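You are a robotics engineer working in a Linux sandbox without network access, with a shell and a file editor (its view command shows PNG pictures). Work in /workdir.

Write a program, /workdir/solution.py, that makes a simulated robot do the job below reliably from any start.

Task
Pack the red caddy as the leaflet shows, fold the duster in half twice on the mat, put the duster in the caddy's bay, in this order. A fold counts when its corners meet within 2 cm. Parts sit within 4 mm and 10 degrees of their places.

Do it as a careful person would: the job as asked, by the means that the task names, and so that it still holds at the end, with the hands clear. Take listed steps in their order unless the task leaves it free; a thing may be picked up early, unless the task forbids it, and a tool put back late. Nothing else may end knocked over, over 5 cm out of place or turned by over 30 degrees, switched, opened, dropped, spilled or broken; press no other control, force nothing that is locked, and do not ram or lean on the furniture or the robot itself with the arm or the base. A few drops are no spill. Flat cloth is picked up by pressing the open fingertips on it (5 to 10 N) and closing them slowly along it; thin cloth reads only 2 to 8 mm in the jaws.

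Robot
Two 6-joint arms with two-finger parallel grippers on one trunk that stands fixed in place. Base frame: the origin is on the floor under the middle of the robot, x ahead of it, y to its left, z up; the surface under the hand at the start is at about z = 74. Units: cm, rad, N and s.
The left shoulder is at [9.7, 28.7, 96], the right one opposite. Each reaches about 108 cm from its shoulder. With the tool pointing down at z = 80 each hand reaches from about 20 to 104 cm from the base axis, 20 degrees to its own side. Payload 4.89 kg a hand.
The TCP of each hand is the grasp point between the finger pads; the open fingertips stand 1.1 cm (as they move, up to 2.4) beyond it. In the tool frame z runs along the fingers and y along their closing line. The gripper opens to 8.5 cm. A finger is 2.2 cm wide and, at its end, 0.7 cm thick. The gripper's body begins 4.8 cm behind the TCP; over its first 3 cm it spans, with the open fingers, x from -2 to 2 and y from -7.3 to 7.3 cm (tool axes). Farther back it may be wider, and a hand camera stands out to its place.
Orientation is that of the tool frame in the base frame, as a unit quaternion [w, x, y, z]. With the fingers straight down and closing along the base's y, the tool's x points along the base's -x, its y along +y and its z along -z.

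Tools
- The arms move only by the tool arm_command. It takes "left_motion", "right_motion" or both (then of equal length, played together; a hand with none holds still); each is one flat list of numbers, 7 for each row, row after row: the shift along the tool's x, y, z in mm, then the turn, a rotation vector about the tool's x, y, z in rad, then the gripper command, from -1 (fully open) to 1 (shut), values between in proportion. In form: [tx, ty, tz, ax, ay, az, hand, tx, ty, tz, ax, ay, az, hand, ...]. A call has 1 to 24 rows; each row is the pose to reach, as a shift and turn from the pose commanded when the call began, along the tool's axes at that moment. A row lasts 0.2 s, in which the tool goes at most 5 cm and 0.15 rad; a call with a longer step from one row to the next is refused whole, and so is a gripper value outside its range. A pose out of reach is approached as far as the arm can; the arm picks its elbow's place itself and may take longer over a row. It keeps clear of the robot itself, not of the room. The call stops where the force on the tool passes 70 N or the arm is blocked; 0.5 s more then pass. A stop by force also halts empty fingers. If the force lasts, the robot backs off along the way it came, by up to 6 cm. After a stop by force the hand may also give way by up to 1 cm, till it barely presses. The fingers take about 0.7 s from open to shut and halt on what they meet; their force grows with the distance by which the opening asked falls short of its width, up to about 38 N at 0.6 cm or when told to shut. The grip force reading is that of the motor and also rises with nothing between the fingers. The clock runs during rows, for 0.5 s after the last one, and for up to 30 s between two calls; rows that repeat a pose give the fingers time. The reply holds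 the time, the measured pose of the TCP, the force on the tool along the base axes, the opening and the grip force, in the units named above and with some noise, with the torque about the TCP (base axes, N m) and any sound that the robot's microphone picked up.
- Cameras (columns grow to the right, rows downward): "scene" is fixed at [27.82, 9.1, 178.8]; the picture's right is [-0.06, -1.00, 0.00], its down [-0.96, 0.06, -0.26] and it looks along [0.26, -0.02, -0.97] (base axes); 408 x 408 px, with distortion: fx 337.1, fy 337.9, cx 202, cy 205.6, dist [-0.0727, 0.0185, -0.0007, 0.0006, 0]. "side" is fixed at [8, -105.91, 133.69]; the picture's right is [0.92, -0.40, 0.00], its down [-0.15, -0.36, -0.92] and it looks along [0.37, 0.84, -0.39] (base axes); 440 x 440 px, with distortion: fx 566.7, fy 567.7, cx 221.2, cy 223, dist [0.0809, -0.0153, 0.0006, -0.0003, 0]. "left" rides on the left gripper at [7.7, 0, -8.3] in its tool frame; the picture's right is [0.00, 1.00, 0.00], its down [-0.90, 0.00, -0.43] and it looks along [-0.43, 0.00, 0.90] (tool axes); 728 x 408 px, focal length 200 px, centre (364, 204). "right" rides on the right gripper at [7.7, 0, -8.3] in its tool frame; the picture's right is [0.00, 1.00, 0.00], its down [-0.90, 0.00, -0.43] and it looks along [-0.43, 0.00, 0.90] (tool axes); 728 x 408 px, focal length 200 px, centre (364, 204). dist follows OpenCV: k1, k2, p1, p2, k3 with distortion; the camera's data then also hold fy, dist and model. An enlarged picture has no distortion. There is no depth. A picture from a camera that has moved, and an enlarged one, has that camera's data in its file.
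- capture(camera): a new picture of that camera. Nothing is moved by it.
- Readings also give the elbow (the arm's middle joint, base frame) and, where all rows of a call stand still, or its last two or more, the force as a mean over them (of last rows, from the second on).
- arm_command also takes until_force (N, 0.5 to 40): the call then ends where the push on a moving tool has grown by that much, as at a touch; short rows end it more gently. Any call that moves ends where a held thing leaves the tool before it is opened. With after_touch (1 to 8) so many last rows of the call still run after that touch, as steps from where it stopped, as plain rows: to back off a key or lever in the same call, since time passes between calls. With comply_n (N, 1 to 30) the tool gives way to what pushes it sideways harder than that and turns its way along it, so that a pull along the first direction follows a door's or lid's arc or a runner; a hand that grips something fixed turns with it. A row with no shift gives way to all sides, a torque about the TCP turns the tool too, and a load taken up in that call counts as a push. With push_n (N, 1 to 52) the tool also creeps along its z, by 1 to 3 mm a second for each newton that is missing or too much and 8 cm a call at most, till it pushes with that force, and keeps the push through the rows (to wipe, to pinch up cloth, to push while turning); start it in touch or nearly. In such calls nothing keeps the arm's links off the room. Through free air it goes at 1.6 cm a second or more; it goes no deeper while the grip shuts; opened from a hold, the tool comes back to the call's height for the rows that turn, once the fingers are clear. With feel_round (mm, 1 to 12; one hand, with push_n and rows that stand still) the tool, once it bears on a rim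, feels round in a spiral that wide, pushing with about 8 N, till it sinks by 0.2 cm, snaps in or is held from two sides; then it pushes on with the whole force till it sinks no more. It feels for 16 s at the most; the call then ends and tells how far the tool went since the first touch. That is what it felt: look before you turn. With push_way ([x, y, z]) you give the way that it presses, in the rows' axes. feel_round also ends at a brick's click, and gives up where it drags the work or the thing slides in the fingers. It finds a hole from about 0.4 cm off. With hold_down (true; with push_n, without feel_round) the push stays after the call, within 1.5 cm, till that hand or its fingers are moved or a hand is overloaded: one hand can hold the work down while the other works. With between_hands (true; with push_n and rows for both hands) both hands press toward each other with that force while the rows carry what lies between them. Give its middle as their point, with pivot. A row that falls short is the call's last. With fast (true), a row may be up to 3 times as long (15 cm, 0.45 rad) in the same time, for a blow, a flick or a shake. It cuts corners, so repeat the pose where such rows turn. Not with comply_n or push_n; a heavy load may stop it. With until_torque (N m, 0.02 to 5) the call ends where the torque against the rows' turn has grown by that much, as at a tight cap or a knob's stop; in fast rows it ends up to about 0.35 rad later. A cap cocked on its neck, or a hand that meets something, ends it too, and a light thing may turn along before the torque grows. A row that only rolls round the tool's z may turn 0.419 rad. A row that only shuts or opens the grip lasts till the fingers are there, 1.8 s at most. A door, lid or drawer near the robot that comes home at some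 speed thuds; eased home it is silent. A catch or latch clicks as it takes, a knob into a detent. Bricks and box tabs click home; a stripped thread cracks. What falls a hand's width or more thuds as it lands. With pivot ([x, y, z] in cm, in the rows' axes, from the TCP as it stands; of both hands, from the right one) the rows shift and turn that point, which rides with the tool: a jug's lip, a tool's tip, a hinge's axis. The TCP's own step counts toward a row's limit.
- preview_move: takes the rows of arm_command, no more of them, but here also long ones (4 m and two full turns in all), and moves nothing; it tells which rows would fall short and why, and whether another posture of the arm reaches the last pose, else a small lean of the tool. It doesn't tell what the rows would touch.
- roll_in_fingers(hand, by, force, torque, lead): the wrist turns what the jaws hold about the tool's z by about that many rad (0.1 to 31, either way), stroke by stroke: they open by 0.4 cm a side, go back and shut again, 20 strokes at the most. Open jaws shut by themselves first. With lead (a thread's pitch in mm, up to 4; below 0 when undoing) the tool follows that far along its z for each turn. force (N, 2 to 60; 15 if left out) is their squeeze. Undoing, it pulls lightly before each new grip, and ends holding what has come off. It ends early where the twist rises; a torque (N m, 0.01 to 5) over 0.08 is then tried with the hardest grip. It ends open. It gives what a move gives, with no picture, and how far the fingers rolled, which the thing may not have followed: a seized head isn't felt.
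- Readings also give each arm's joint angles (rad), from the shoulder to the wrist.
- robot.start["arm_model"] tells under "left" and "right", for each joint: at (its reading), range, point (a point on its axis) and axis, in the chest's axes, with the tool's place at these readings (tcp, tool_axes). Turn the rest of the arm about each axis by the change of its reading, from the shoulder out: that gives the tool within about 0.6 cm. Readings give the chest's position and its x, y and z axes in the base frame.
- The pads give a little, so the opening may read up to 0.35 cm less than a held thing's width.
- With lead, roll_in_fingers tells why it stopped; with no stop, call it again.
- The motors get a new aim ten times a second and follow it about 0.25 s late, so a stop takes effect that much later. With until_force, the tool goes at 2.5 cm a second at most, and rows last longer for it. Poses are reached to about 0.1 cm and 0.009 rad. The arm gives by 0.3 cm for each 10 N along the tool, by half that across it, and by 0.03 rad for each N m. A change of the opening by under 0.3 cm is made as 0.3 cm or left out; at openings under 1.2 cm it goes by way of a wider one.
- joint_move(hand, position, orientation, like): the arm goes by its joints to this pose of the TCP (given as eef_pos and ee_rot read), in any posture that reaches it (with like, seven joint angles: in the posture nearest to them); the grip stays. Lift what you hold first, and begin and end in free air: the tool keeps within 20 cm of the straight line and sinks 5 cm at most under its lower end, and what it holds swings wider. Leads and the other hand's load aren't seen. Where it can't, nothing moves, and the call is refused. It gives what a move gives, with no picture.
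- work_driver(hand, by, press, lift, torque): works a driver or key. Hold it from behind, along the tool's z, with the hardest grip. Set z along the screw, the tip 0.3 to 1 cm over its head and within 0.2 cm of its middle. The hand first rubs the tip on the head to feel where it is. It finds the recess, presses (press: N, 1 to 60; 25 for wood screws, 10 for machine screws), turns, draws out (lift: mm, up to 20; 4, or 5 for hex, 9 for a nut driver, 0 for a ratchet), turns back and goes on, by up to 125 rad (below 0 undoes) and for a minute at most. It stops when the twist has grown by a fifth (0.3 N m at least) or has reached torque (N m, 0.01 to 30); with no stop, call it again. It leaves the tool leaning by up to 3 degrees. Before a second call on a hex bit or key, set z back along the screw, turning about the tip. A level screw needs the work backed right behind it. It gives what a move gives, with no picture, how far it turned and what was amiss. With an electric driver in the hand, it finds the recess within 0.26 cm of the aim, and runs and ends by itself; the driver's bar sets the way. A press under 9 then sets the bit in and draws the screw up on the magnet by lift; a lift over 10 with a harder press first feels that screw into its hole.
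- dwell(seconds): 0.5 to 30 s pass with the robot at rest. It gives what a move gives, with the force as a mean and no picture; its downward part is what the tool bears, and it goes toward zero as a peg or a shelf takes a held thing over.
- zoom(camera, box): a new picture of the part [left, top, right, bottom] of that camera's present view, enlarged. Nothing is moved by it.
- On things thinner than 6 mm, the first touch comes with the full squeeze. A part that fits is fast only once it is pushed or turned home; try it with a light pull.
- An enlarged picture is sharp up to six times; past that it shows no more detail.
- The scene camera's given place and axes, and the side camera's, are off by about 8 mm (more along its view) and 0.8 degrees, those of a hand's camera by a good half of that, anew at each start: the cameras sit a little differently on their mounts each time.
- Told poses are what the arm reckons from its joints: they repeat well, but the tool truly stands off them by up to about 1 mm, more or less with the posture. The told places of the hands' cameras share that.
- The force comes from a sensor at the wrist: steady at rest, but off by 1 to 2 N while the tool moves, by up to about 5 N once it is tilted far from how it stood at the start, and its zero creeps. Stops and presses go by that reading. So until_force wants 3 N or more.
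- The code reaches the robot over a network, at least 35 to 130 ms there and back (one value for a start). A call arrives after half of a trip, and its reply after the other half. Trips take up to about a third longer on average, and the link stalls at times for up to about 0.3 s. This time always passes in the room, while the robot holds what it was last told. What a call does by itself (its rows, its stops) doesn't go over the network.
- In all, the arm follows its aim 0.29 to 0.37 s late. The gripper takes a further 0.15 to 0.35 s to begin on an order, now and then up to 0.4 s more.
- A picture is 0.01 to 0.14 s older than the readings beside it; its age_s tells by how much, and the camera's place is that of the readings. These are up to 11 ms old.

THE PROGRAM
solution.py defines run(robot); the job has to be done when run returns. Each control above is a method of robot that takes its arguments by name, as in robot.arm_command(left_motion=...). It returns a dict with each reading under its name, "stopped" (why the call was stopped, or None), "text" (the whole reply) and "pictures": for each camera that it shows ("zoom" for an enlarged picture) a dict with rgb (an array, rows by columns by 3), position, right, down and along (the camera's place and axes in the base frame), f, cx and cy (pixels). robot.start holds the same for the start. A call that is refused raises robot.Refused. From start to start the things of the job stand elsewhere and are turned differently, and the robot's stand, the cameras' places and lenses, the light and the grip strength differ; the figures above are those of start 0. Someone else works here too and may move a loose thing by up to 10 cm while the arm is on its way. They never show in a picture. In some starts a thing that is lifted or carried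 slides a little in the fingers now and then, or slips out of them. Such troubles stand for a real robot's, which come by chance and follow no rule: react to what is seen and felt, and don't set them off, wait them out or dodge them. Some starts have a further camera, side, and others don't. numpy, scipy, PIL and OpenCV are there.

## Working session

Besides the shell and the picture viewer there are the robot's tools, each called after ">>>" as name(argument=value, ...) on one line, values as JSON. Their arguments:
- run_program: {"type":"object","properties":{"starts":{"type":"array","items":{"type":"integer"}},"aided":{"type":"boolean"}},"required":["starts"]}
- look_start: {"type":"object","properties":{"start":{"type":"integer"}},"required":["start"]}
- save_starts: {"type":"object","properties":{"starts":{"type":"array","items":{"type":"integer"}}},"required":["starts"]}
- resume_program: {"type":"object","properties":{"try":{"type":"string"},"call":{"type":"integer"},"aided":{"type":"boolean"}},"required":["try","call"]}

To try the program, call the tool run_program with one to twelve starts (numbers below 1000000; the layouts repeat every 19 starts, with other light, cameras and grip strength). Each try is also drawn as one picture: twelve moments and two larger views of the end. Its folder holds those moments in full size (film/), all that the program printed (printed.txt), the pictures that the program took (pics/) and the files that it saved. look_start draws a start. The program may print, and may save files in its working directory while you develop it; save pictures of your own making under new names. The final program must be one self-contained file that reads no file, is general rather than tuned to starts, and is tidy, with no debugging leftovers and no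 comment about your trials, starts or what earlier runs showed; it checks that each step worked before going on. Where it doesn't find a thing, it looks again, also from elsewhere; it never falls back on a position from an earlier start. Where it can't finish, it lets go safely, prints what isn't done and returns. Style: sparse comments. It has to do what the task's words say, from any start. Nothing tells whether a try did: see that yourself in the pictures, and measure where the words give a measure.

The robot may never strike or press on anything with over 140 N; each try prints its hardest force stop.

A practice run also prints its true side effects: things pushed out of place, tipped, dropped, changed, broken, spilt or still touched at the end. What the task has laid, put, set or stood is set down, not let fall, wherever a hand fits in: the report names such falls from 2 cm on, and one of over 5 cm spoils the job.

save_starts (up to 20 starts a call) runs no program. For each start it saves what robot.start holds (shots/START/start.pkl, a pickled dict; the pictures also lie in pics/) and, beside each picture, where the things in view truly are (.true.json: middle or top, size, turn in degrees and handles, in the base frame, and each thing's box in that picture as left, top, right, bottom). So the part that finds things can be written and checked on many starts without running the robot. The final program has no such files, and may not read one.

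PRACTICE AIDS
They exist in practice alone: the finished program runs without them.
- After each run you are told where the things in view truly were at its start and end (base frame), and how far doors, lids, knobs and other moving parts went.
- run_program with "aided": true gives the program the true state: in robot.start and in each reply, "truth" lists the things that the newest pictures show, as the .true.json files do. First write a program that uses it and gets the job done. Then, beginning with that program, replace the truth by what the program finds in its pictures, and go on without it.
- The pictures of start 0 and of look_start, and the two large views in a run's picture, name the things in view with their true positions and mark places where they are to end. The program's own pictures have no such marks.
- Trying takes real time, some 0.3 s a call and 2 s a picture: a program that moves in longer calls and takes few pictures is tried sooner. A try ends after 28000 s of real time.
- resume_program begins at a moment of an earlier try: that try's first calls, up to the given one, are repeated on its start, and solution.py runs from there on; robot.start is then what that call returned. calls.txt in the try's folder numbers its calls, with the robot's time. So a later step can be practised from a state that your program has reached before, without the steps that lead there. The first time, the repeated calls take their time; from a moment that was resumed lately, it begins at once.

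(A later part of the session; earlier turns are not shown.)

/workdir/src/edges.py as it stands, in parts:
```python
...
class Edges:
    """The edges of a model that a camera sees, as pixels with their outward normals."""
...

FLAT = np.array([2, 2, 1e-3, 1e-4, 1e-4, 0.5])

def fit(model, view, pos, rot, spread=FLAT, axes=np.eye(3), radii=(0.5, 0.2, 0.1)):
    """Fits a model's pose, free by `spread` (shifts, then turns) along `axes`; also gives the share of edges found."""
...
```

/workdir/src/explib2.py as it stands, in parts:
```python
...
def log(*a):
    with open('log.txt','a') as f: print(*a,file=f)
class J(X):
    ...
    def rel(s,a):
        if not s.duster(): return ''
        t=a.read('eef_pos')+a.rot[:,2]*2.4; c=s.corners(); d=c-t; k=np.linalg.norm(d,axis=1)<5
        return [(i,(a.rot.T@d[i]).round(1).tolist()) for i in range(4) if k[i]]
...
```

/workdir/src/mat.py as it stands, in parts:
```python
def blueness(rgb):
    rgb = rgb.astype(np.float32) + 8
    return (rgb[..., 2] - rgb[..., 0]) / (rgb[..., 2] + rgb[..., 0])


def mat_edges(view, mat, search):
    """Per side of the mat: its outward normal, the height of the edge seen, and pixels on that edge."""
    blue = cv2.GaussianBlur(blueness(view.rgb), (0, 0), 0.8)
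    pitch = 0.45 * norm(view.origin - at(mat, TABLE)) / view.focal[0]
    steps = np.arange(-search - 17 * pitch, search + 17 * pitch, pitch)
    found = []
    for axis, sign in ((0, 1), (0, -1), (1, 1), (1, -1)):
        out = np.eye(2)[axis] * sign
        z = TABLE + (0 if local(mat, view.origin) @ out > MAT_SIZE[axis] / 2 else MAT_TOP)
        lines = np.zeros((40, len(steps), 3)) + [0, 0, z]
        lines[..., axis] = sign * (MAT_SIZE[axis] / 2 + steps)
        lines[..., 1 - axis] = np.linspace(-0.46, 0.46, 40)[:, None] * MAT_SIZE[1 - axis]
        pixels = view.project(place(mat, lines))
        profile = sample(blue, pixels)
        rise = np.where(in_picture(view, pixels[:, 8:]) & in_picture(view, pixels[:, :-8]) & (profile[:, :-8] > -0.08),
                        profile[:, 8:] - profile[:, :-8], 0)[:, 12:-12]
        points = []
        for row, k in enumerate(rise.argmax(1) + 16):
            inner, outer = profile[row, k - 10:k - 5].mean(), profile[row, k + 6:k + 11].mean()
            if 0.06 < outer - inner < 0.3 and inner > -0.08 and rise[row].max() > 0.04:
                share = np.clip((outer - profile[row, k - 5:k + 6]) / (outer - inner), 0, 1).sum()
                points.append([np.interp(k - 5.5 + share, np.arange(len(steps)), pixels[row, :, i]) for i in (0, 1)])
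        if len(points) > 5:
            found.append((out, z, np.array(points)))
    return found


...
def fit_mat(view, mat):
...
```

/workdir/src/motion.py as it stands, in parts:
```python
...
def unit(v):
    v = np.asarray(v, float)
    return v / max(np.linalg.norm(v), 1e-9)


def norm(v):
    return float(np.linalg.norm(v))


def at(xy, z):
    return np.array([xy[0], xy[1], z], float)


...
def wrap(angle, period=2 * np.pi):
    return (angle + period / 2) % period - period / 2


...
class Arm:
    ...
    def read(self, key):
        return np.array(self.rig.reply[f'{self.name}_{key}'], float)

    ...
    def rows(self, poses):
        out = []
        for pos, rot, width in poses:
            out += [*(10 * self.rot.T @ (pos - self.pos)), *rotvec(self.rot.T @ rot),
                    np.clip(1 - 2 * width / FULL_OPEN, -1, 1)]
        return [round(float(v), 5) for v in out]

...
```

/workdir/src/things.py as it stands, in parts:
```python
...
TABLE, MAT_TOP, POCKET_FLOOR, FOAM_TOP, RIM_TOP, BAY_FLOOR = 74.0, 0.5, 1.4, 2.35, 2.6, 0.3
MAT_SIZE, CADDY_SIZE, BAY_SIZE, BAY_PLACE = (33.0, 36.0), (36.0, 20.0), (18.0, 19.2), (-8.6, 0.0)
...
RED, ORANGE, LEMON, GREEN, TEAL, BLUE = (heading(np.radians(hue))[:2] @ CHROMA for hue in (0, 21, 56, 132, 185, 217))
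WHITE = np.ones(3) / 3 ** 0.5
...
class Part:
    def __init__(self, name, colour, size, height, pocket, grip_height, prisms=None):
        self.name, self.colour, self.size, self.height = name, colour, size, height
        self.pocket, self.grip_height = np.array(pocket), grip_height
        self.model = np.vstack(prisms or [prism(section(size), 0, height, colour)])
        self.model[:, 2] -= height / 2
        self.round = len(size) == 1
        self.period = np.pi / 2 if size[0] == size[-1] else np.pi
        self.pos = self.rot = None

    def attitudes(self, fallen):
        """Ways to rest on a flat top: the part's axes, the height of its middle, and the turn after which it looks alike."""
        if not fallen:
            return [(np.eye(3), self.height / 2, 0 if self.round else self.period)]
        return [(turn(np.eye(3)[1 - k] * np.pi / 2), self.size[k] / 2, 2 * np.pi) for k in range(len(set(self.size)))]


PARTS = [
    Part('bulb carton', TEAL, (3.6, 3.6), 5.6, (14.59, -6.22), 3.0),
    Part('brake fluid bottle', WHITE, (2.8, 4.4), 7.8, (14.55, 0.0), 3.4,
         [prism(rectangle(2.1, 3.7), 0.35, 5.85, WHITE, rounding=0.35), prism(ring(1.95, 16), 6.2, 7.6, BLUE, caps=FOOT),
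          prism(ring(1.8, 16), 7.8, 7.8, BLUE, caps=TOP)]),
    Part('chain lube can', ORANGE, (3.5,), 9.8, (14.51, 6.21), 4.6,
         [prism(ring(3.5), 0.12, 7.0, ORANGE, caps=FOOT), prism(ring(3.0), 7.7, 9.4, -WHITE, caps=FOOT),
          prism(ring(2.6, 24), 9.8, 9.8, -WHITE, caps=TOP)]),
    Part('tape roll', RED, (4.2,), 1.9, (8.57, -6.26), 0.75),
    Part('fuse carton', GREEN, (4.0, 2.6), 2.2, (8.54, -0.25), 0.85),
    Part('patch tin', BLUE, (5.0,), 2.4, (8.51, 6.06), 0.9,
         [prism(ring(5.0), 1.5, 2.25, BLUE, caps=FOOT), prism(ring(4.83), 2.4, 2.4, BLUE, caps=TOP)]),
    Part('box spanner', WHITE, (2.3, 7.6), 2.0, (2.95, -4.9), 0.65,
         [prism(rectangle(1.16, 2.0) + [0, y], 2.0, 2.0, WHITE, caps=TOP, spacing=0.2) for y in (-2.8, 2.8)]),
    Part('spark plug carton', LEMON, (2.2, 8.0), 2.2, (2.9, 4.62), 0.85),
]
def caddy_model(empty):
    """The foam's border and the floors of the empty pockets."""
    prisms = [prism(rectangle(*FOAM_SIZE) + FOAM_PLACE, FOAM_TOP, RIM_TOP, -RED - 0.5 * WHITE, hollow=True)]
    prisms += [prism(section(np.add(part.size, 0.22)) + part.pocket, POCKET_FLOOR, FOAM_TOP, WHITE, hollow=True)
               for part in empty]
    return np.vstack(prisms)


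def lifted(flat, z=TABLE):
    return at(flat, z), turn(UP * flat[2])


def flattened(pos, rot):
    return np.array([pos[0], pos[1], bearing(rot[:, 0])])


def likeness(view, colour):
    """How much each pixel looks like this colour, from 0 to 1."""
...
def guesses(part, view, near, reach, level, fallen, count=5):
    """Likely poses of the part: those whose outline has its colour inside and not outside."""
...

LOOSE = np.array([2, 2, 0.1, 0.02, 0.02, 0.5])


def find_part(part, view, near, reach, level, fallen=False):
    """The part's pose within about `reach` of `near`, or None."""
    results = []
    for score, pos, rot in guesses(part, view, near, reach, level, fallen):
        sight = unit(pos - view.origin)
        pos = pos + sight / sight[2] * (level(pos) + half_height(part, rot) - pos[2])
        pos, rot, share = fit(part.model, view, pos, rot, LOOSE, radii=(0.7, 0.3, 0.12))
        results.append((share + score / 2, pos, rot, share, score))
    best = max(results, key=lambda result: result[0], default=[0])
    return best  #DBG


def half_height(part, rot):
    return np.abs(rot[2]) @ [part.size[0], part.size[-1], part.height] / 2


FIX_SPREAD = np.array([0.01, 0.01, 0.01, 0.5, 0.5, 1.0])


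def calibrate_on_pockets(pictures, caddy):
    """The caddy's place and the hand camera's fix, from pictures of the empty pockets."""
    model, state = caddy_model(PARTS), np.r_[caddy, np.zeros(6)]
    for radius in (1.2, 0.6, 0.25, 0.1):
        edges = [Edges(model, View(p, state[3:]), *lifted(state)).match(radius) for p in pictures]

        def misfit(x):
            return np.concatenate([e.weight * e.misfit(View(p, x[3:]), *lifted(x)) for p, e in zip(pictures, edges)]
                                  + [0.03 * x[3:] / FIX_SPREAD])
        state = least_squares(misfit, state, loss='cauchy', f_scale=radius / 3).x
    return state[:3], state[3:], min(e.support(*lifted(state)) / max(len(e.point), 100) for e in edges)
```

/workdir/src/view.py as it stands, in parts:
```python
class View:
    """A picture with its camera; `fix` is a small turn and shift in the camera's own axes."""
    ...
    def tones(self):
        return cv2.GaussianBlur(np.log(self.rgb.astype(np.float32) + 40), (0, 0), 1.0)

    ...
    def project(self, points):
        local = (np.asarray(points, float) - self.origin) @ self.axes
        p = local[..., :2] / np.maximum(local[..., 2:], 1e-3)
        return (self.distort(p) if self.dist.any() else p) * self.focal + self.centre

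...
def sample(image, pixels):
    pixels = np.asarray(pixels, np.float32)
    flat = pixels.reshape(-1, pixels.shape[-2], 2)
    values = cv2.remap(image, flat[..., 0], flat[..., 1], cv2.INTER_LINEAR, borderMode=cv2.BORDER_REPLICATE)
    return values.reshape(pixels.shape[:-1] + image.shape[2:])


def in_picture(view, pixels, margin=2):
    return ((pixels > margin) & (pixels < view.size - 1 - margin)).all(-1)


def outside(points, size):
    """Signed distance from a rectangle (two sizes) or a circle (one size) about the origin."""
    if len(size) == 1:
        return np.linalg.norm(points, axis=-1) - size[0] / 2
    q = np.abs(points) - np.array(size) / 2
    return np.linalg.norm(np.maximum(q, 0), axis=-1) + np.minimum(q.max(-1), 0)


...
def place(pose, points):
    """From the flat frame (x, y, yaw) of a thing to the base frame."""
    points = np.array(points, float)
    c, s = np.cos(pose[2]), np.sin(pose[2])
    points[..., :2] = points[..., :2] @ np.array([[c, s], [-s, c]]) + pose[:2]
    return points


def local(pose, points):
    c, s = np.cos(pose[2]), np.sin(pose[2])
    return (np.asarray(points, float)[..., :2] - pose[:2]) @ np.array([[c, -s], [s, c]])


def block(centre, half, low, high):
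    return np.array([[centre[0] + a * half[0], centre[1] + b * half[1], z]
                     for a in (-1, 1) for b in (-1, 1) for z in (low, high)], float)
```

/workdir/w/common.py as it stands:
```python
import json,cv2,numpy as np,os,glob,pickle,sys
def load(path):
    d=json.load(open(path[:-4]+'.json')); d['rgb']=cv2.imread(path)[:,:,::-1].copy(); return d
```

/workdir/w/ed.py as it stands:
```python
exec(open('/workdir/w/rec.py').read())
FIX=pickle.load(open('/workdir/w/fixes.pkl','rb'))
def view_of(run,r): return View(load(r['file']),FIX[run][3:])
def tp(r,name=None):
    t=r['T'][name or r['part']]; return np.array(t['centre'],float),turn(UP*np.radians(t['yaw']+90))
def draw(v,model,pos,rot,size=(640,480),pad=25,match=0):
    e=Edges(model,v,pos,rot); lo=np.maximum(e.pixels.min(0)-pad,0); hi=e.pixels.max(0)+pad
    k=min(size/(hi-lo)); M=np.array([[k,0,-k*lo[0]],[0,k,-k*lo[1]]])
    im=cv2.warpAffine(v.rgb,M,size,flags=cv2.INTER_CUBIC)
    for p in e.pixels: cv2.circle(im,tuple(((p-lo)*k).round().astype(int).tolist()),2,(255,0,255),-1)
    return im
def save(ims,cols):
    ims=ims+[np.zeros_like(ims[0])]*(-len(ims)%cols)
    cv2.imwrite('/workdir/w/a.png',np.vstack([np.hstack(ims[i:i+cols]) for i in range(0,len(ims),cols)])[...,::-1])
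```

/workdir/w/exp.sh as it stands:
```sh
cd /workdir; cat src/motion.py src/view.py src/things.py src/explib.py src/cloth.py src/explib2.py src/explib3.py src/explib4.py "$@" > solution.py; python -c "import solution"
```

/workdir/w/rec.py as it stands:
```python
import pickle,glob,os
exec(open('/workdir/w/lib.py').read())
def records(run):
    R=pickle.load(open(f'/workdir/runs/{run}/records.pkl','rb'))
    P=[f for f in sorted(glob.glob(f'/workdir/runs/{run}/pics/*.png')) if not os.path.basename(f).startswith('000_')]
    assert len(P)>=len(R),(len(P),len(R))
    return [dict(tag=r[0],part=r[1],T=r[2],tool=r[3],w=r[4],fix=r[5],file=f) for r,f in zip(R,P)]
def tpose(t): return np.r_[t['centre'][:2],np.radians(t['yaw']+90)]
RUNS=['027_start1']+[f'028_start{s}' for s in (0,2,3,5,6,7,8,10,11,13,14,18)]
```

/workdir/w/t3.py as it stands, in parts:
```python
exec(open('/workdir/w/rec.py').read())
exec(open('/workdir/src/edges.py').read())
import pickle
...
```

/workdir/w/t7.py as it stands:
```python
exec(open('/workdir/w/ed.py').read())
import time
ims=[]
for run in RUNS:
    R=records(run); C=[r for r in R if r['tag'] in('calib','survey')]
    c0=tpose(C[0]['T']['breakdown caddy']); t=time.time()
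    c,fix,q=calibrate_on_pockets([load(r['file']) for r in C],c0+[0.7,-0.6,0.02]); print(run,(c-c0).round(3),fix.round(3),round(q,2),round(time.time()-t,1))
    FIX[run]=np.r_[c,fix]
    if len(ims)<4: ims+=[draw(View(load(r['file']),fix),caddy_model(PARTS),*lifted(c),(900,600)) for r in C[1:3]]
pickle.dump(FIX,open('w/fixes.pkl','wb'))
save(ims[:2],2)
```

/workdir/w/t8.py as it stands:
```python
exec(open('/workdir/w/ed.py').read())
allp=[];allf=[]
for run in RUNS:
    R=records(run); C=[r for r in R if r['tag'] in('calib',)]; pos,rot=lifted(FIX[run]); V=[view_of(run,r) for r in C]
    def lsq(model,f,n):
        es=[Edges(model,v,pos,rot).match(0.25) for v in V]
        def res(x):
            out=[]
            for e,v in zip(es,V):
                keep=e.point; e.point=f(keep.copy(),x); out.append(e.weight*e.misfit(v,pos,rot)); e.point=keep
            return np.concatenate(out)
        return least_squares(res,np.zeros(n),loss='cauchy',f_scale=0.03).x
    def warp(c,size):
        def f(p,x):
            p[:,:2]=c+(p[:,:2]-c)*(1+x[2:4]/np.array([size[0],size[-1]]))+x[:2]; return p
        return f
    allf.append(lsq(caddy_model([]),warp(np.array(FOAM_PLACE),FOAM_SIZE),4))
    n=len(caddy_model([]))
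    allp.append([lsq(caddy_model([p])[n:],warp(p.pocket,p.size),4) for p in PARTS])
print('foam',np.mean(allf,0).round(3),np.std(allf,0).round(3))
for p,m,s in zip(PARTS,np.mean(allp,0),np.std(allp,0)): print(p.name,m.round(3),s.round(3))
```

```bash
cd /workdir; python - <<'E'
s=open('src/things.py').read()
for a,b in (('(14.59, -6.22)','(14.6, -6.2)'),('(14.55, 0.0)','(14.6, 0.0)'),('(14.51, 6.21)','(14.6, 6.2)'),('(8.57, -6.26)','(8.6, -6.2)'),('(8.54, -0.25)','(8.6, -0.2)'),('(8.51, 6.06)','(8.6, 6.1)'),('(2.95, -4.9)','(3.0, -4.85)'),('(2.9, 4.62)','(3.0, 4.65)'),('part.size, 0.22','part.size, 0.25')):
    assert a in s; s=s.replace(a,b)
open('src/things.py','w').write(s)
E
python w/t7.py | cut -c1-45; python w/t8.py
cat > w/t9.py <<'E'
exec(open('/workdir/w/ed.py').read())
import time
for run in RUNS[:int(sys.argv[1])]:
    R=records(run); r=[r for r in R if r['tag']=='survey'][0]; v=view_of(run,r); t=time.time()
    mat=np.r_[r['T']['patch tin']['centre'][:2],0]; level=lambda p: 74.5 if outside(local(mat,p),MAT_SIZE)<0 else 74.0
    out=[]
    for p in PARTS:
        b=find_part(p,v,mat,21,level)
        out.append(f"{norm(b[1]-tp(r,p.name)[0]):.1f} {b[3]:.2f}/{b[4]:.2f}" if len(b)>1 else 'NONE')
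    print(run[4:],' | '.join(out),round(time.time()-t,1),flush=True)
E
python w/t9.py 13
```

```text
027_start1 [-0.074 -0.082  0.004] [ 0.001  0.
028_start0 [-0.065 -0.065 -0.009] [ 0.004 -0.
028_start2 [-0.133 -0.097  0.004] [-0.008 -0.
028_start3 [ 0.036 -0.085 -0.002] [-0.007 -0.
028_start5 [-0.001  0.172  0.001] [ 0.009  0.
028_start6 [-0.123  0.008 -0.004] [-0.004 -0.
028_start7 [ 0.062 -0.096 -0.001] [-0.004  0.
028_start8 [-0.112  0.127 -0.003] [ 0.001 -0.
028_start10 [ 0.134  0.12  -0.002] [-0.002  0
028_start11 [-0.045  0.079  0.001] [-0.004  0
028_start13 [ 0.099  0.096 -0.001] [-0.009 -0
028_start14 [ 0.031  0.19  -0.002] [ 0.008 -0
028_start18 [ 0.11  -0.023 -0.005] [ 0.012  0
foam [-0.003 -0.001  0.018  0.008] [0.002 0.002 0.011 0.009]
bulb carton [-0.001  0.004  0.011  0.008] [0.004 0.002 0.023 0.018]
brake fluid bottle [-0.003 -0.001  0.013  0.003] [0.003 0.003 0.023 0.018]
chain lube can [-0.008 -0.007 -0.008 -0.013] [0.003 0.002 0.021 0.017]
tape roll [ 0.003  0.    -0.013 -0.006] [0.002 0.002 0.017 0.017]
fuse carton [ 0.003 -0.005 -0.001  0.003] [0.002 0.002 0.017 0.016]
patch tin [-0.001 -0.011 -0.019 -0.012] [0.002 0.002 0.018 0.017]
box spanner [ 0.009  0.045  0.027 -0.001] [0.002 0.002 0.014 0.018]
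spark plug carton [ 0.005  0.037  0.009 -0.002] [0.001 0.003 0.015 0.017]
start1 0.0 0.96/0.88 | 0.1 0.65/0.42 | 0.2 0.78/1.00 | 0.1 1.00/0.94 | 0.1 1.00/0.90 | 1.0 1.00/1.00 | 0.8 0.90/0.86 | 0.6 0.87/1.00 1.2
start0 0.3 1.00/0.87 | 0.2 0.75/0.45 | 0.1 0.79/0.97 | 0.1 1.00/1.00 | 0.2 0.99/0.88 | 1.0 1.00/0.96 | 0.6 0.98/0.85 | 0.2 0.85/0.88 1.5
start2 0.5 1.00/0.90 | 0.2 0.92/0.41 | 0.2 0.79/1.00 | 0.2 1.00/1.00 | 0.3 1.00/0.85 | 0.9 1.00/0.97 | 0.2 1.00/0.86 | 0.4 0.92/0.99 1.0
start3 0.4 0.99/0.84 | 0.2 0.68/0.43 | 0.1 0.80/0.93 | 0.1 1.00/0.98 | 0.2 0.99/0.90 | 0.9 0.99/0.99 | 0.5 0.84/0.90 | 0.3 0.76/0.91 0.9
start5 0.5 0.99/0.94 | 0.1 0.76/0.41 | 0.1 0.75/1.00 | 0.2 1.00/0.98 | 0.1 1.00/0.84 | 0.8 0.98/0.99 | 0.3 0.90/0.90 | 0.5 0.86/0.99 1.0
start6 0.6 0.99/0.89 | 0.0 0.70/0.42 | 0.1 0.76/0.99 | 0.1 1.00/0.99 | 0.1 1.00/0.84 | 1.1 1.00/1.00 | 0.6 0.97/0.85 | 0.4 0.94/0.98 1.0
start7 0.4 1.00/0.91 | 0.2 0.72/0.40 | 0.2 0.80/0.99 | 0.2 1.00/0.99 | 0.1 1.00/0.90 | 0.8 0.97/0.99 | 0.4 0.82/0.87 | 0.3 0.86/0.98 1.0
start8 0.7 0.97/0.84 | 0.2 0.75/0.42 | 0.2 0.80/1.00 | 0.2 1.00/1.00 | 0.1 1.00/0.84 | 0.9 0.99/0.94 | 0.6 0.97/0.87 | 0.5 0.91/1.00 1.0
start10 0.6 0.99/0.87 | 0.2 0.77/0.40 | 0.2 0.90/1.00 | 0.2 1.00/0.91 | 0.2 0.99/0.81 | 0.7 0.99/0.99 | 0.4 0.97/0.90 | 0.2 0.86/0.89 1.1
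start11 0.3 0.97/0.84 | 0.1 0.65/0.42 | 0.1 0.81/1.00 | 0.2 1.00/0.99 | 0.1 1.00/0.86 | 0.9 0.99/0.99 | 0.6 0.97/0.86 | 0.8 0.87/0.99 1.1
start13 0.5 1.00/0.90 | 0.1 0.76/0.38 | 0.1 0.75/0.99 | 0.2 1.00/0.96 | 0.2 1.00/0.84 | 0.9 1.00/0.97 | 0.5 0.84/0.91 | 0.4 0.95/0.99 1.0
start14 0.2 0.88/0.78 | 0.3 0.58/0.36 | 0.1 0.78/1.00 | 0.2 1.00/0.98 | 0.1 1.00/0.80 | 1.2 0.98/0.88 | 0.9 0.71/0.86 | 0.9 0.80/0.91 1.0
start18 0.4 0.97/0.91 | 0.2 0.65/0.41 | 0.1 0.84/1.00 | 0.1 1.00/0.97 | 0.1 0.98/0.84 | 0.9 0.97/0.99 | 0.5 0.90/0.88 | 0.3 0.82/0.99 0.9
```

```bash
cd /workdir; sed -i 's/(3.0, -4.85)/(3.0, -4.8)/; s/(3.0, 4.65)/(3.0, 4.7)/' src/things.py; python w/t7.py >/dev/null
cat > w/t10.py <<'E'
exec(open('/workdir/w/ed.py').read())
HELD=np.array([1,0.05,1,0.003,0.1,0.003])
stats={p.name:[] for p in PARTS}; ims=[]
for run in RUNS:
    R=records(run); seen=set()
    for i,r in enumerate(R):
        if r['tag']!='carried' or r['part'] in seen: continue
        p=[p for p in PARTS if p.name==r['part']][0]
        if abs(r['w']-p.size[-1 if p.size[-1]<7 else 0])>0.45: continue
        seen.add(r['part'])
        d=[x for x in R[:i] if x['tag']=='down'][-1]; h=[x for x in R[:i] if x['tag']=='hover'][-1]
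        pos,rot=tp(h); pos[2]=74.5+p.height/2; pos,rot,_=fit(p.model,view_of(run,h),pos,rot)
        bias=pos-tp(h)[0]; bias[2]=0
        t0,r0=d['tool']; t1,r1=r['tool']; rel=r0.T@(pos-t0); rel[1]=0; rr=r0.T@tp(h)[1]
        v=view_of(run,r)
        res=[fit(p.model,v,t1+r1@(rel+[0,0,s]),r1@rr,HELD,r1,radii=(0.5,0.25,0.1)) for s in (0,0.7)]
        a,b,q=max(res,key=lambda x:x[2])
        err=r1.T@(a-bias-tp(r)[0]); tilt=np.degrees(np.arccos(b[2,2])); moved=r1.T@(a-t1)-rel
        stats[p.name].append([*err,tilt-r['T'][p.name]['tilt'],q,*moved])
        if abs(err).max()>0.2 or q<0.45: print(run,p.name,err.round(2),round(tilt,1),round(q,2)); ims.append(draw(v,p.model,a,b,(400,400)))
for n,s in stats.items(): s=np.array(s); print(f'{n:20s}',np.median(s,0).round(2),s.std(0).round(2),s[:,4].min().round(2))
if ims: save(ims[:10],5)
E
python w/t10.py
```

```text
027_start1 bulb carton [-0.21  0.04  0.35] 0.0 0.89
027_start1 spark plug carton [ 0.03  0.04 -0.25] 1.7 0.8
028_start0 bulb carton [-0.21 -0.01  0.35] 1.1 0.99
028_start0 fuse carton [-0.06  0.06  0.32] 11.0 0.84
028_start2 bulb carton [-0.13  0.08  0.34] 1.2 0.98
028_start2 tape roll [-0.14  0.06  0.21] 1.3 1.0
028_start2 patch tin [-0.14  0.05  0.24] 4.2 0.9
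028_start3 bulb carton [-0.2  -0.05  0.34] 1.2 0.97
028_start3 chain lube can [-0.32 -0.06  0.07] 0.2 0.82
028_start3 fuse carton [-0.16 -0.06  0.28] 1.2 0.9
028_start3 patch tin [-0.18 -0.07  0.21] 4.0 0.84
028_start5 bulb carton [-0.38  0.04  0.49] 1.6 0.86
028_start5 fuse carton [-0.08  0.04  0.28] 0.7 0.95
028_start5 patch tin [-0.14  0.01  0.27] 4.0 0.86
028_start6 bulb carton [-0.58  0.1   0.99] 3.1 0.83
028_start6 fuse carton [-0.16  0.    0.3 ] 0.9 0.92
028_start6 patch tin [-0.11  0.04  0.23] 4.4 0.86
028_start7 bulb carton [-0.24 -0.06  0.48] 1.6 0.97
028_start7 tape roll [-0.05  0.03  0.23] 1.2 1.0
028_start7 fuse carton [-0.03 -0.02  0.23] 1.3 0.92
028_start8 bulb carton [-0.27  0.01  0.29] 1.0 0.92
028_start8 fuse carton [-0.15  0.04  0.27] 1.2 0.92
028_start8 patch tin [-0.1  -0.01  0.21] 3.7 0.85
028_start10 bulb carton [-0.29 -0.02  0.41] 0.1 0.86
028_start10 tape roll [-0.23  0.08  0.22] 1.2 0.99
028_start10 fuse carton [-0.16  0.03  0.23] 1.1 0.94
028_start11 bulb carton [-0.22  0.01  0.32] 1.0 0.98
028_start11 chain lube can [-0.29 -0.05  0.09] 0.2 0.82
028_start11 fuse carton [-0.18  0.06  0.22] 2.3 0.96
028_start11 patch tin [-0.18 -0.01  0.24] 4.2 0.83
028_start11 box spanner [ 0.23  0.06 -0.2 ] 0.7 0.99
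028_start13 tape roll [-0.16  0.03  0.23] 0.9 0.97
028_start13 fuse carton [-0.15 -0.01  0.32] 1.3 0.9
028_start13 patch tin [-0.14  0.    0.23] 4.2 0.89
028_start14 bulb carton [-0.26  0.04  0.4 ] 1.3 0.9
028_start14 fuse carton [-0.12 -0.    0.47] 10.6 0.77
028_start14 box spanner [ 0.17  0.06 -0.23] 1.8 0.97
028_start18 bulb carton [-0.2  -0.01  0.3 ] 1.1 0.92
028_start18 tape roll [-0.18  0.07  0.21] 0.6 0.94
028_start18 fuse carton [-0.2   0.04  0.37] 11.7 0.81
028_start18 patch tin [-0.11  0.07  0.21] 4.3 0.87
bulb carton          [-0.23  0.01  0.35  1.13  0.92 -0.22  0.    0.35] [0.11 0.05 0.18 0.75 0.05 0.12 0.11 0.35] 0.83
brake fluid bottle   [-0.06  0.01  0.05  0.27  0.88 -0.05  0.02  0.13] [0.04 0.01 0.04 0.09 0.03 0.01 0.1  0.22] 0.86
chain lube can       [-0.07 -0.02  0.08  0.14  0.82 -0.05  0.04  0.1 ] [0.09 0.05 0.04 0.24 0.05 0.11 0.09 0.19] 0.72
tape roll            [-0.14 -0.    0.17  1.06  0.99 -0.13  0.05  0.18] [0.05 0.05 0.03 0.48 0.03 0.04 0.11 0.04] 0.93
fuse carton          [-0.15  0.03  0.28  1.18  0.92 -0.14  0.05  0.26] [0.05 0.04 0.08 4.29 0.06 0.03 0.11 0.09] 0.77
patch tin            [-0.12  0.01  0.21  4.19  0.86 -0.14  0.05  0.2 ] [0.04 0.04 0.06 0.42 0.03 0.05 0.1  0.06] 0.78
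box spanner          [ 0.14 -0.02 -0.12  0.35  0.97  0.13 -0.03 -0.16] [0.06 0.06 0.07 2.02 0.03 0.07 0.1  0.07] 0.9
spark plug carton    [ 0.04  0.   -0.    0.31  0.86  0.03  0.01  0.02] [0.05 0.02 0.1  0.49 0.04 0.05 0.1  0.12] 0.8
```

```bash
cd /workdir; cat > w/t11.py <<'E'
exec(open('/workdir/w/ed.py').read())
stats={p.name:[] for p in PARTS}; seat={p.name:[] for p in PARTS}; bad=[]
for run in RUNS:
    R=records(run); c0=tpose(R[2]['T']['breakdown caddy']); bias=FIX[run][:3]-c0
    for i,r in enumerate(R):
        if r['tag'] not in('foam','left'): continue
        k=[p.name for p in PARTS].index(r['part']); p=PARTS[k]; c=tpose(r['T']['breakdown caddy'])+bias; v=view_of(run,r)
        if r['tag']=='foam':
            if norm(c-FIX[run][:3])>0.01: continue
            m=caddy_model(PARTS[k:]); a,b,q=fit(m,v,*lifted(c+[0.2,-0.2,0.01]),radii=(0.6,0.25,0.1)); f=flattened(a,b)
            stats[p.name].append([*(place(f,p.pocket)-place(c,p.pocket)),f[2]-c[2],q,q*len(Edges(m,v,a,b).point)])
        else:
            m=caddy_model(PARTS[k+1:]); a,b,qc=fit(m,v,*lifted(c),radii=(0.6,0.25,0.1)); f=flattened(a,b)
            pos=at(place(f,p.pocket),75.4+p.height/2); 
            a2,b2,q=fit(p.model,v,pos,b,np.array([0.01,0.01,1,0.03,0.03,0.003]),radii=(0.5,0.25,0.1))
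            a3,b3,q3=fit(p.model,v,pos,b,radii=(0.5,0.25,0.1))
            t=r['T'][p.name]; dz=t['centre'][2]-pos[2]
            row=[a2[2]-pos[2],np.degrees(np.arccos(b2[2,2])),q,norm(a3-pos),q3]
            if abs(dz)<0.12 and t['tilt']<2: seat[p.name].append(row)
            elif q3>0.4 and norm(a3-pos)<0.5: bad.append((p.name[:6],round(dz,2),t['tilt'],np.round(row,2).tolist()))
for n,s in stats.items(): s=np.array(s); print(f'{n:20s}',len(s),np.median(s,0).round(3),np.abs(s[:,:3]).max(0).round(3),s[:,3:].min(0).round(2))
for n,s in seat.items(): s=np.array(s); print(f'{n:20s}',len(s),s.min(0).round(2),s.max(0).round(2))
for b in bad: print(b)
E
python w/t11.py
```

```text
bulb carton          12 [ 4.00000e-03 -1.00000e-03 -0.00000e+00  8.74000e-01  5.02081e+02] [0.054 0.038 0.001] [  0.83 430.34]
brake fluid bottle   11 [1.00000e-02 9.00000e-03 0.00000e+00 8.50000e-01 4.48386e+02] [0.052 0.038 0.002] [  0.83 387.  ]
chain lube can       10 [0.00000e+00 1.80000e-02 0.00000e+00 8.39000e-01 4.49984e+02] [0.044 0.062 0.001] [  0.81 386.24]
tape roll            10 [1.10000e-02 1.20000e-02 0.00000e+00 7.84000e-01 3.90519e+02] [0.049 0.067 0.001] [  0.77 385.23]
fuse carton          10 [-2.00000e-03  1.10000e-02  0.00000e+00  8.13000e-01  3.72156e+02] [0.039 0.048 0.001] [  0.78 355.03]
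patch tin            10 [-7.00000e-03  2.80000e-02 -0.00000e+00  7.25000e-01  3.00144e+02] [0.026 0.057 0.001] [  0.68 282.72]
box spanner          8 [ 5.00000e-03 -3.10000e-02  0.00000e+00  6.05000e-01  1.56406e+02] [0.035 0.095 0.002] [  0.36 118.58]
spark plug carton    4 [-0.00000e+00  3.70000e-02  1.00000e-03  4.55000e-01  1.23747e+02] [0.023 0.087 0.002] [  0.4  107.52]
bulb carton          11 [-0.85  1.05  0.86  0.04  0.6 ] [0.4  2.73 1.   0.39 0.98]
brake fluid bottle   10 [-0.09  0.21  0.77  0.04  0.8 ] [0.11 2.07 0.9  0.16 0.9 ]
chain lube can       11 [-0.13  0.38  0.73  0.01  0.68] [0.42 1.38 0.94 0.15 0.88]
tape roll            13 [-0.23  0.74  0.68  0.07  0.78] [0.12 3.02 0.82 0.15 0.84]
fuse carton          10 [-0.23  0.34  0.57  0.03  0.64] [0.07 2.7  0.81 0.17 0.85]
patch tin            11 [-0.12  2.59  0.66  0.01  0.66] [0.12 6.11 0.83 0.18 0.92]
box spanner          7 [-0.12  3.88  0.83  0.09  0.87] [0.19 6.98 1.   0.17 1.  ]
spark plug carton    8 [-0.18  0.26  0.57  0.06  0.59] [ 0.25 12.46  0.85  0.16  0.99]
('box sp', np.float64(0.5), 8, [-0.48, 13.89, 0.55, 0.42, 0.56])
('box sp', np.float64(0.0), 2, [0.07, 7.47, 0.99, 0.13, 1.0])
('spark ', np.float64(0.5), 44, [0.31, 13.65, 0.53, 0.23, 0.49])
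('box sp', np.float64(0.9), 21, [0.46, 0.13, 0.27, 0.44, 0.65])
('box sp', np.float64(0.5), 8, [0.56, 13.82, 0.81, 0.2, 0.58])
```

```bash
cd /workdir; python - <<'E'
s=open('src/things.py').read()
a=s.index('LOOSE = np.array'); b=s.index('FIX_SPREAD =')
s=s[:a]+'''def find_part(part, view, near, reach, level, fallen=False):
    """The part's pose within about `reach` of `near`, or None."""
    results = []
    for score, pos, rot in guesses(part, view, near, reach, level, fallen):
        sight = unit(pos - view.origin)
        pos = pos + sight / sight[2] * (level(pos) + part.half_height(rot) - pos[2])
        uneven = len({level(pos + corner) for corner in block((0, 0), (1.5, 1.5), 0, 0)}) > 1 or level(pos) > TABLE + 1
        pos, rot, share = fit(part.model, view, pos, rot, ASKEW if uneven else FLAT, radii=(0.7, 0.3, 0.12))
        results.append((share + score, pos, rot))
        log(f'      guess {part.name} {score:.2f} {share:.2f} {pos.round(1)}')  #DBG
    best = max(results, key=lambda result: result[0], default=[0])
    return best[1:] if best[0] > (0.85 if part.colour is WHITE and part.height > 3 else 1.1) else None


def top_view(view, image, middle, reach, z):
    """The image redrawn on a level plane, two cells to the cm, with x down its rows."""
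    steps = np.arange(-reach, reach, 0.5)
    points = np.stack(np.broadcast_arrays(middle[0] + steps[:, None], middle[1] + steps, z), -1)
    pixels = view.project(points)
    ahead = (points - view.origin) @ view.axes[:, 2] > 0
    return sample(image, pixels) * (in_picture(view, pixels) & ahead), points[..., :2]


def spot_caddy(view):
    """A rough place for the caddy, from its square red bay and the black foam beside it."""
    red, points = top_view(view, likeness(view, RED), (70, -10), 70, TABLE + RIM_TOP)
    red = cv2.morphologyEx(np.uint8(red > 0.5), cv2.MORPH_OPEN, np.ones((7, 7), np.uint8))
    count, labels, stats, _ = cv2.connectedComponentsWithStats(red)
    light = view.tones.mean(2)
    for label in range(1, count):
        if stats[label, cv2.CC_STAT_AREA] < 4 * 300:
            continue
        centre, size, angle = cv2.minAreaRect(np.float32(points[labels == label]))
        if not 17 < min(size) <= max(size) < 23:
            continue

        def foam_light(yaw):
            pixels = view.project(place([*centre, yaw], [[x, y, TABLE + FOAM_TOP] for x in range(12, 25) for y in range(-8, 9)]))
            return np.percentile(sample(light, pixels), 30) if in_picture(view, pixels).mean() > 0.7 else np.inf

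        yaw = min(wrap(np.radians(angle) + np.arange(4) * np.pi / 2), key=lambda yaw: foam_light(yaw) + 10 * (np.cos(yaw) < -0.2))
        if foam_light(yaw) < np.median(light) - 0.15:
            return np.array([*place([*centre, yaw], [-BAY_PLACE[0], 0]), yaw])
    return None


'''+s[b:]
s=s.replace('''    def attitudes(self''','''    def half_height(self, rot):
        return np.abs(rot[2]) @ self.extent / 2 if not self.round else (
            abs(rot[2, 2]) * self.height + norm(rot[2, :2]) * self.size[0]) / 2

    def attitudes(self''')
s=s.replace("        self.round = len(size) == 1\n","        self.round, self.extent = len(size) == 1, np.array([size[0], size[-1], height])\n")
open('src/things.py','w').write(s)
s=open('src/edges.py').read()
s=s.replace("FLAT = np.array([2, 2, 1e-3, 1e-4, 1e-4, 0.5])","FLAT, ASKEW = np.array([2, 2, 1e-3, 1e-4, 1e-4, 0.5]), np.array([2, 2, 0.15, 0.1, 0.1, 0.5])")
open('src/edges.py','w').write(s)
s=open('src/mat.py').read()
s=s.replace('''def mat_edges(''','''def spot_mat(view, caddy):
    """A rough place for the mat: a grey rectangle on the blue top, near the caddy."""
    blue, points = top_view(view, np.clip(blueness(view.rgb), -0.05, 0.3) + 1, caddy, 70, TABLE)
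    steps = np.stack(np.meshgrid(*[np.arange(-28, 28.1, 0.5)] * 2, indexing='ij'), -1)
    blue = np.where(blue > 0.5, blue, 1).astype(np.float32)
    found = []
    for yaw in caddy[2] + np.arange(-0.3, 0.31, 0.05):
        away = outside(local([0, 0, yaw], steps), MAT_SIZE)
        outer, inner = (away > 0) & (away < 2), (away < 0) & (away > -2)
        score = cv2.filter2D(blue, -1, np.float32(outer / outer.sum() - inner / inner.sum()), borderType=cv2.BORDER_REPLICATE)
        score[outside(local(caddy, points), CADDY_SIZE) < 14] = 0
        found.append((score.max(), [*points.reshape(-1, 2)[score.argmax()], yaw]))
    return fit_mat(view, np.array(max(found)[1]))


def mat_edges(''',1)
open('src/mat.py','w').write(s)
E
echo "def log(*a): pass" >> w/common.py
cat > w/t12.py <<'E'
exec(open('/workdir/w/ed.py').read())
for s in range(19):
    T={t['name']:t for t in json.load(open(glob.glob(f'shots/{s}/pics/*scene*.true.json')[0]))}
    st=pickle.load(open(f'shots/{s}/start.pkl','rb')); out=[]
    bay=T["caddy's bay"]; y=np.radians(bay['yaw']+90); c0=np.r_[place([*bay['top'][:2],y],[8.6,0]),y]; m0=np.r_[T['mat']['top'][:2],np.radians(T['mat']['yaw']+90)]
    for cam in ('scene','right'):
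        v=View(st['pictures'][cam]); c=spot_caddy(v); m=spot_mat(v,c0)
        out+=[cam,None if c is None else (c-c0).round(2).tolist(),None if m is None else (m-m0).round(2).tolist()]
    print(s,*out,'L',np.round(local(m0,st['left_eef_pos'])).tolist(),'R',np.round(local(m0,st['right_eef_pos'])).tolist())
for run in RUNS:
    R=records(run); c0=tpose(R[2]['T']['breakdown caddy']); t=R[5]['T']['patch tin']; m0=tpose(t); out=[]
    for r in (R[0],R[5]):
        v=View(load(r['file'])); c=spot_caddy(v); m=spot_mat(v,c0)
        out+=[r['tag'],None if c is None else (c-c0).round(2).tolist(),None if m is None else (m-m0).round(2).tolist()]
    print(run,*out)
E
python w/t12.py
```

```text
Traceback (most recent call last):
  File "/workdir/w/t12.py", line 3, in <module>
    T={t['name']:t for t in json.load(open(glob.glob(f'shots/{s}/pics/*scene*.true.json')[0]))}
       ~^^^^^^^^
TypeError: string indices must be integers, not 'str'
```

```bash
cd /workdir; sed -i "s/for t in json.load(open(glob.glob(f'shots\/{s}\/pics\/\*scene\*.true.json')\[0\]))}/for t in json.load(open(glob.glob(f'shots\/{s}\/pics\/*scene*.true.json')[0]))['things']}/" w/t12.py; python w/t12.py
```

```text
0 scene [-2.45, 2.65, 0.0] [-2.2, 1.6, -0.0] right [-0.7, -0.1, 0.0] None L [7.0, 37.0] R [-1.0, -19.0]
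1 scene None [1.17, -0.99, -0.01] right [1.1, -0.1, 0.0] [1.05, -0.15, 0.01] L [1.0, 20.0] R [4.0, -19.0]
2 scene [1.7, -0.45, 0.02] [1.16, 0.12, 0.01] right None None L [17.0, 38.0] R [14.0, -19.0]
3 scene None [-1.98, -1.89, 0.01] right [0.07, 0.0, 0.0] [-0.14, -0.18, 0.0] L [-9.0, 28.0] R [-14.0, -16.0]
4 scene [2.43, -0.69, 0.0] [2.44, -0.57, 0.0] right [0.08, 0.61, -0.0] [0.62, -0.12, 0.0] L [14.0, 30.0] R [-30.0, 2.0]
5 scene None [-2.78, -0.5, -0.0] right [0.4, 0.2, 0.0] [0.36, 0.24, 0.0] L [-2.0, 32.0] R [-6.0, -17.0]
6 scene None [-0.26, -1.9, 0.01] right [-0.28, 0.51, -0.0] [0.15, 0.08, -0.0] L [0.0, 38.0] R [-14.0, -16.0]
7 scene None [-0.44, -1.08, -0.01] right [-0.4, -1.0, 0.0] [-0.37, -0.97, -0.0] L [-6.0, 22.0] R [-7.0, -18.0]
8 scene [1.8, 3.55, 0.0] [1.84, 2.56, 0.0] right None None L [7.0, 25.0] R [8.0, -32.0]
9 scene [-0.05, -0.84, 0.02] [-0.28, -0.87, 0.01] right [0.81, -10.52, -1.55] [0.11, 1.33, 0.01] L [6.0, 30.0] R [-24.0, -9.0]
10 scene None [-0.69, -1.94, 0.01] right [1.16, -0.65, -0.03] [0.74, 0.01, 0.0] L [5.0, 32.0] R [-7.0, -22.0]
11 scene [-1.64, 1.45, 0.03] [-1.66, 0.24, -0.01] right [-0.26, -0.07, -0.01] [-0.18, -0.04, -0.0] L [9.0, 30.0] R [-5.0, -19.0]
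12 scene [-1.15, 2.0, 0.0] [-0.73, 1.74, -0.01] right [-0.4, 0.25, 0.0] [-0.78, 0.47, -0.0] L [-3.0, 27.0] R [-8.0, -22.0]
13 scene [0.6, 1.0, 0.0] [0.61, 0.58, 0.0] right [-0.15, 0.25, 0.0] [-0.03, 0.15, 0.0] L [-22.0, 23.0] R [-10.0, -19.0]
14 scene [-0.4, 0.75, 0.0] [-0.31, 0.52, -0.02] right [0.6, 0.5, 0.0] [0.75, -0.16, -0.01] L [-7.0, 26.0] R [4.0, -30.0]
15 scene [-8.0, -8.6, -1.57] [0.81, -1.14, -0.01] right [-0.4, 1.25, 0.0] [-0.36, 1.1, -0.01] L [-4.0, 40.0] R [-11.0, -25.0]
16 scene [-2.2, -1.35, -0.02] [-2.56, -1.23, 0.01] right [0.05, -0.35, -0.02] [-0.21, -0.19, 0.01] L [7.0, 35.0] R [-2.0, -27.0]
17 scene None [-0.71, -0.69, 0.01] right [0.68, 0.1, 0.0] None L [-9.0, 26.0] R [-18.0, -18.0]
18 scene None [36.35, -7.55, -0.0] right [0.64, -0.55, -0.0] [0.66, -0.44, -0.0] L [-6.0, 29.0] R [-4.0, -22.0]
027_start1 scene [0.85, -1.1, 0.0] [1.17, -0.98, -0.01] survey [0.85, 0.65, 0.0] [1.02, -0.32, 0.01]
028_start0 scene [-2.45, 2.75, 0.0] [-2.18, 1.62, -0.0] survey [-0.7, 0.5, 0.0] [-0.99, 0.65, 0.0]
028_start2 scene [1.7, -0.5, 0.02] None survey [-0.05, 1.25, 0.02] [-0.76, 0.5, 0.01]
028_start3 scene [-1.58, -1.85, 0.0] [-1.88, -1.88, 0.01] survey [0.07, 0.48, 0.01] [-0.18, -0.25, 0.01]
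028_start5 scene [-2.1, 0.45, 0.0] [-2.37, -0.08, 0.03] survey [0.65, 0.7, 0.0] [0.42, 0.14, 0.0]
028_start6 scene [-0.1, -0.8, 0.03] [-0.61, -1.59, 0.03] survey [0.11, 1.5, -0.0] [0.26, -0.29, -0.01]
028_start7 scene [-0.65, -1.25, 0.0] [-0.43, -1.1, -0.01] survey [-0.4, -0.75, 0.0] [-0.48, -0.87, -0.01]
028_start8 scene [1.8, 3.55, 0.0] [1.85, 2.57, 0.0] survey [0.05, 0.8, 0.0] [0.16, -0.09, 0.0]
028_start10 scene [0.04, -1.32, 0.01] [-0.7, -1.45, 0.01] survey [1.15, -0.4, -0.03] [0.6, 0.15, 0.0]
028_start11 scene [-1.55, 0.57, -0.01] [-1.34, 0.39, -0.0] survey [-0.4, 0.95, 0.03] [-0.3, -0.04, -0.0]
028_start13 scene [0.6, 1.0, 0.0] [0.66, 0.59, 0.0] survey [0.1, 1.25, 0.0] [0.17, -0.18, -0.0]
028_start14 scene [-0.4, 0.75, 0.0] [-0.32, 0.52, -0.02] survey [0.6, 2.0, 0.0] [0.66, 0.08, -0.01]
028_start18 scene [-0.83, 1.0, -0.0] [36.32, -7.56, 0.0] survey [0.68, -0.34, -0.01] [0.56, -0.64, -0.0]
```

```bash
cd /workdir; python - <<'E'
s=open('src/mat.py').read()
a=s.index('def spot_mat'); b=s.index('def mat_edges')
s=s[:a]+'''def spot_mat(view, caddy):
    """The mat's place: a rectangle near the caddy that is greyer than the blue top around it."""
    blue, points = top_view(view, blueness(view.rgb) + 2, caddy, 70, TABLE)
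    light = top_view(view, view.tones.mean(2), caddy, 70, TABLE)[0]
    from_caddy = outside(local(caddy, points), CADDY_SIZE)
    beside = (from_caddy > 2) & (from_caddy < 10) & (blue > 2.05)
    if beside.sum() < 50:
        return None
    greyer = np.percentile(blue[beside], 70) - blue
    alike = np.abs(light - np.median(light[beside])) < 0.3
    top, grey = np.float32(alike & (np.abs(greyer) < 0.07)), np.float32(alike & (greyer > 0.07) & (greyer < 0.28))
    steps = np.stack(np.meshgrid(*[np.arange(-28, 28.1, 0.5)] * 2, indexing='ij'), -1)
    found = []
    for yaw in caddy[2] + np.arange(-0.3, 0.31, 0.05):
        away = outside(local([0, 0, yaw], steps), MAT_SIZE)
        outer, inner = (away > 0) & (away < 2), (away < 0) & (away > -3)
        score = (cv2.filter2D(top, -1, np.float32(outer / outer.sum() - inner / inner.sum()))
                 + cv2.filter2D(grey, -1, np.float32(inner / inner.sum()))) * (from_caddy > 14)
        found.append((score.max(), [*points.reshape(-1, 2)[score.argmax()], yaw]))
    score, mat = max(found)
    log('   mat', score)  #DBG
    return fit_mat(view, np.array(mat)) if score > 0.8 else None


'''+s[b:]
open('src/mat.py','w').write(s)
s=open('src/things.py').read()
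a=s.index('        def foam_light'); b=s.index('FIX_SPREAD =')
s=s[:a]+'''        for yaw in np.radians(angle) + np.arange(4) * np.pi / 2:
            pixels = view.project(place([*centre, yaw], [[x, y, TABLE + FOAM_TOP] for x in range(12, 25) for y in range(-8, 9)]))
            dark, bright = np.percentile(sample(light, pixels), [30, 90]) - np.median(light)
            if in_picture(view, pixels).mean() > 0.7 and dark < -0.1 and bright > dark + 0.5:
                found.append((bright - dark, [*place([*centre, yaw], [-BAY_PLACE[0], 0]), wrap(yaw)]))
    return np.array(max(found)[1]) if found else None


'''+s[b:]
s=s.replace("    light = view.tones.mean(2)\n    for label","    light, found = view.tones.mean(2), []\n    for label").replace("            continue\n\n        for yaw","            continue\n        for yaw")
open('src/things.py','w').write(s)
E
sed -i 's/^def log(\*a): pass/LOG=[]\ndef log(*a): LOG.append(a)/' w/common.py
sed -i 's/None if m is None else (m-m0).round(2).tolist()\]/None if m is None else (m-m0).round(1).tolist(),round(float(LOG[-1][1]),1)]/; s/(c-c0).round(2)/(c-c0).round(1)/; s/,.L.,np.round.*$/)/' w/t12.py; python w/t12.py
```

```text
0 scene [-2.5, 2.6, 0.0] [-2.2, 1.6, -0.0] 1.7 right [-0.7, -0.1, 0.0] [-0.9, 0.3, 0.0] 1.6
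1 scene None [1.2, -1.0, -0.0] 1.8 right [1.1, -0.1, 0.0] [1.1, -0.1, 0.0] 1.8
2 scene [1.7, -0.4, 0.0] [1.2, 0.1, 0.0] 1.7 right None [-0.7, 0.7, 0.0] 1.0
3 scene None [-2.0, -1.9, 0.0] 1.7 right [0.1, 0.0, 0.0] [-0.1, -0.2, 0.0] 1.6
4 scene [2.4, -0.7, 0.0] [2.4, -0.6, 0.0] 1.7 right [0.1, 0.6, -0.0] [0.6, -0.1, 0.0] 1.6
5 scene None [-2.8, -0.5, -0.0] 1.8 right [0.4, 0.2, 0.0] [0.4, 0.2, 0.0] 1.7
6 scene None [-0.3, -1.9, 0.0] 1.6 right [-0.3, 0.5, -0.0] [0.1, 0.1, -0.0] 1.5
7 scene None [-0.4, -1.1, -0.0] 1.8 right [-0.4, -1.0, 0.0] [-0.4, -1.0, -0.0] 1.8
8 scene [1.8, 3.5, 0.0] [1.8, 2.6, 0.0] 1.9 right None None 1.1
9 scene [-0.1, -0.8, 0.0] [-0.3, -0.9, 0.0] 1.4 right [0.2, 1.6, 0.0] [0.1, 1.3, 0.0] 1.5
10 scene None [-0.7, -1.9, 0.0] 1.7 right [1.2, -0.7, -0.0] [0.7, 0.0, 0.0] 1.6
11 scene [-1.6, 1.5, 0.0] [-1.7, 0.2, -0.0] 1.7 right [-0.3, -0.1, -0.0] [-0.2, -0.0, -0.0] 1.7
12 scene [-1.1, 2.0, 0.0] [-0.7, 1.7, -0.0] 1.9 right [-0.4, 0.2, 0.0] [-0.8, 0.5, -0.0] 1.7
13 scene [0.6, 1.0, 0.0] [0.6, 0.6, 0.0] 1.9 right [-0.2, 0.2, 0.0] [-0.0, 0.1, 0.0] 1.8
14 scene [-0.4, 0.7, 0.0] [-0.3, 0.5, -0.0] 1.9 right [0.6, 0.5, 0.0] [0.8, -0.2, -0.0] 1.7
15 scene [0.6, 0.0, 0.0] [0.8, -0.3, -0.0] 1.8 right [-0.4, 1.2, 0.0] [-0.4, 1.1, -0.0] 1.6
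16 scene [-2.2, -1.4, -0.0] [-2.6, -1.2, 0.0] 1.7 right [0.1, -0.4, -0.0] [-0.2, -0.2, 0.0] 1.7
17 scene None [-0.7, -0.7, 0.0] 1.7 right [0.7, 0.1, 0.0] [0.6, 0.2, 0.0] 1.5
18 scene None [-0.8, 1.4, -0.0] 1.5 right [0.6, -0.5, -0.0] [0.7, -0.4, -0.0] 1.6
027_start1 scene [0.9, -1.1, 0.0] [1.2, -1.0, -0.0] 2.0 survey [0.9, 0.6, 0.0] [1.0, -0.3, 0.0] 1.8
028_start0 scene [-2.4, 2.7, 0.0] [-2.6, 2.0, 0.0] 1.9 survey [-0.7, 0.5, 0.0] [-1.0, 0.7, 0.0] 1.6
028_start2 scene [1.7, -0.5, 0.0] [1.2, 0.1, 0.0] 1.8 survey [-0.0, 1.2, 0.0] [-0.8, 0.5, 0.0] 1.6
028_start3 scene [-1.6, -1.8, 0.0] [-1.9, -1.9, 0.0] 1.8 survey [0.1, 0.5, 0.0] [-0.2, -0.3, 0.0] 1.7
028_start5 scene [-2.1, 0.4, 0.0] [-2.4, -0.1, 0.0] 2.0 survey [0.6, 0.7, 0.0] [0.4, 0.1, 0.0] 1.8
028_start6 scene [-0.1, -0.8, 0.0] [-0.6, -1.6, 0.0] 1.7 survey [0.1, 1.5, -0.0] [0.3, -0.3, -0.0] 1.6
028_start7 scene [-0.6, -1.3, 0.0] [-0.4, -1.1, -0.0] 2.0 survey [-0.4, -0.8, 0.0] [-0.5, -0.9, -0.0] 1.7
028_start8 scene [1.8, 3.5, 0.0] [1.8, 2.6, 0.0] 1.9 survey [0.1, 0.8, 0.0] [0.2, -0.1, 0.0] 1.8
028_start10 scene [0.0, -1.3, 0.0] [-0.7, -1.4, 0.0] 1.8 survey [1.1, -0.4, -0.0] [0.6, 0.1, 0.0] 1.5
028_start11 scene [-1.6, 0.6, -0.0] [-1.3, 0.4, -0.0] 1.8 survey [-0.4, 0.9, 0.0] [-0.3, -0.0, -0.0] 1.6
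028_start13 scene [0.6, 1.0, 0.0] [0.7, 0.6, 0.0] 2.0 survey [0.1, 1.2, 0.0] [0.2, -0.2, -0.0] 1.8
028_start14 scene [-0.4, 0.7, 0.0] [-0.3, 0.5, -0.0] 1.9 survey [0.6, 2.0, 0.0] [0.7, 0.1, -0.0] 1.6
028_start18 scene [-0.8, 1.0, -0.0] [-0.8, 1.3, -0.0] 1.8 survey [0.7, -0.3, -0.0] [0.6, -0.6, -0.0] 1.6
```

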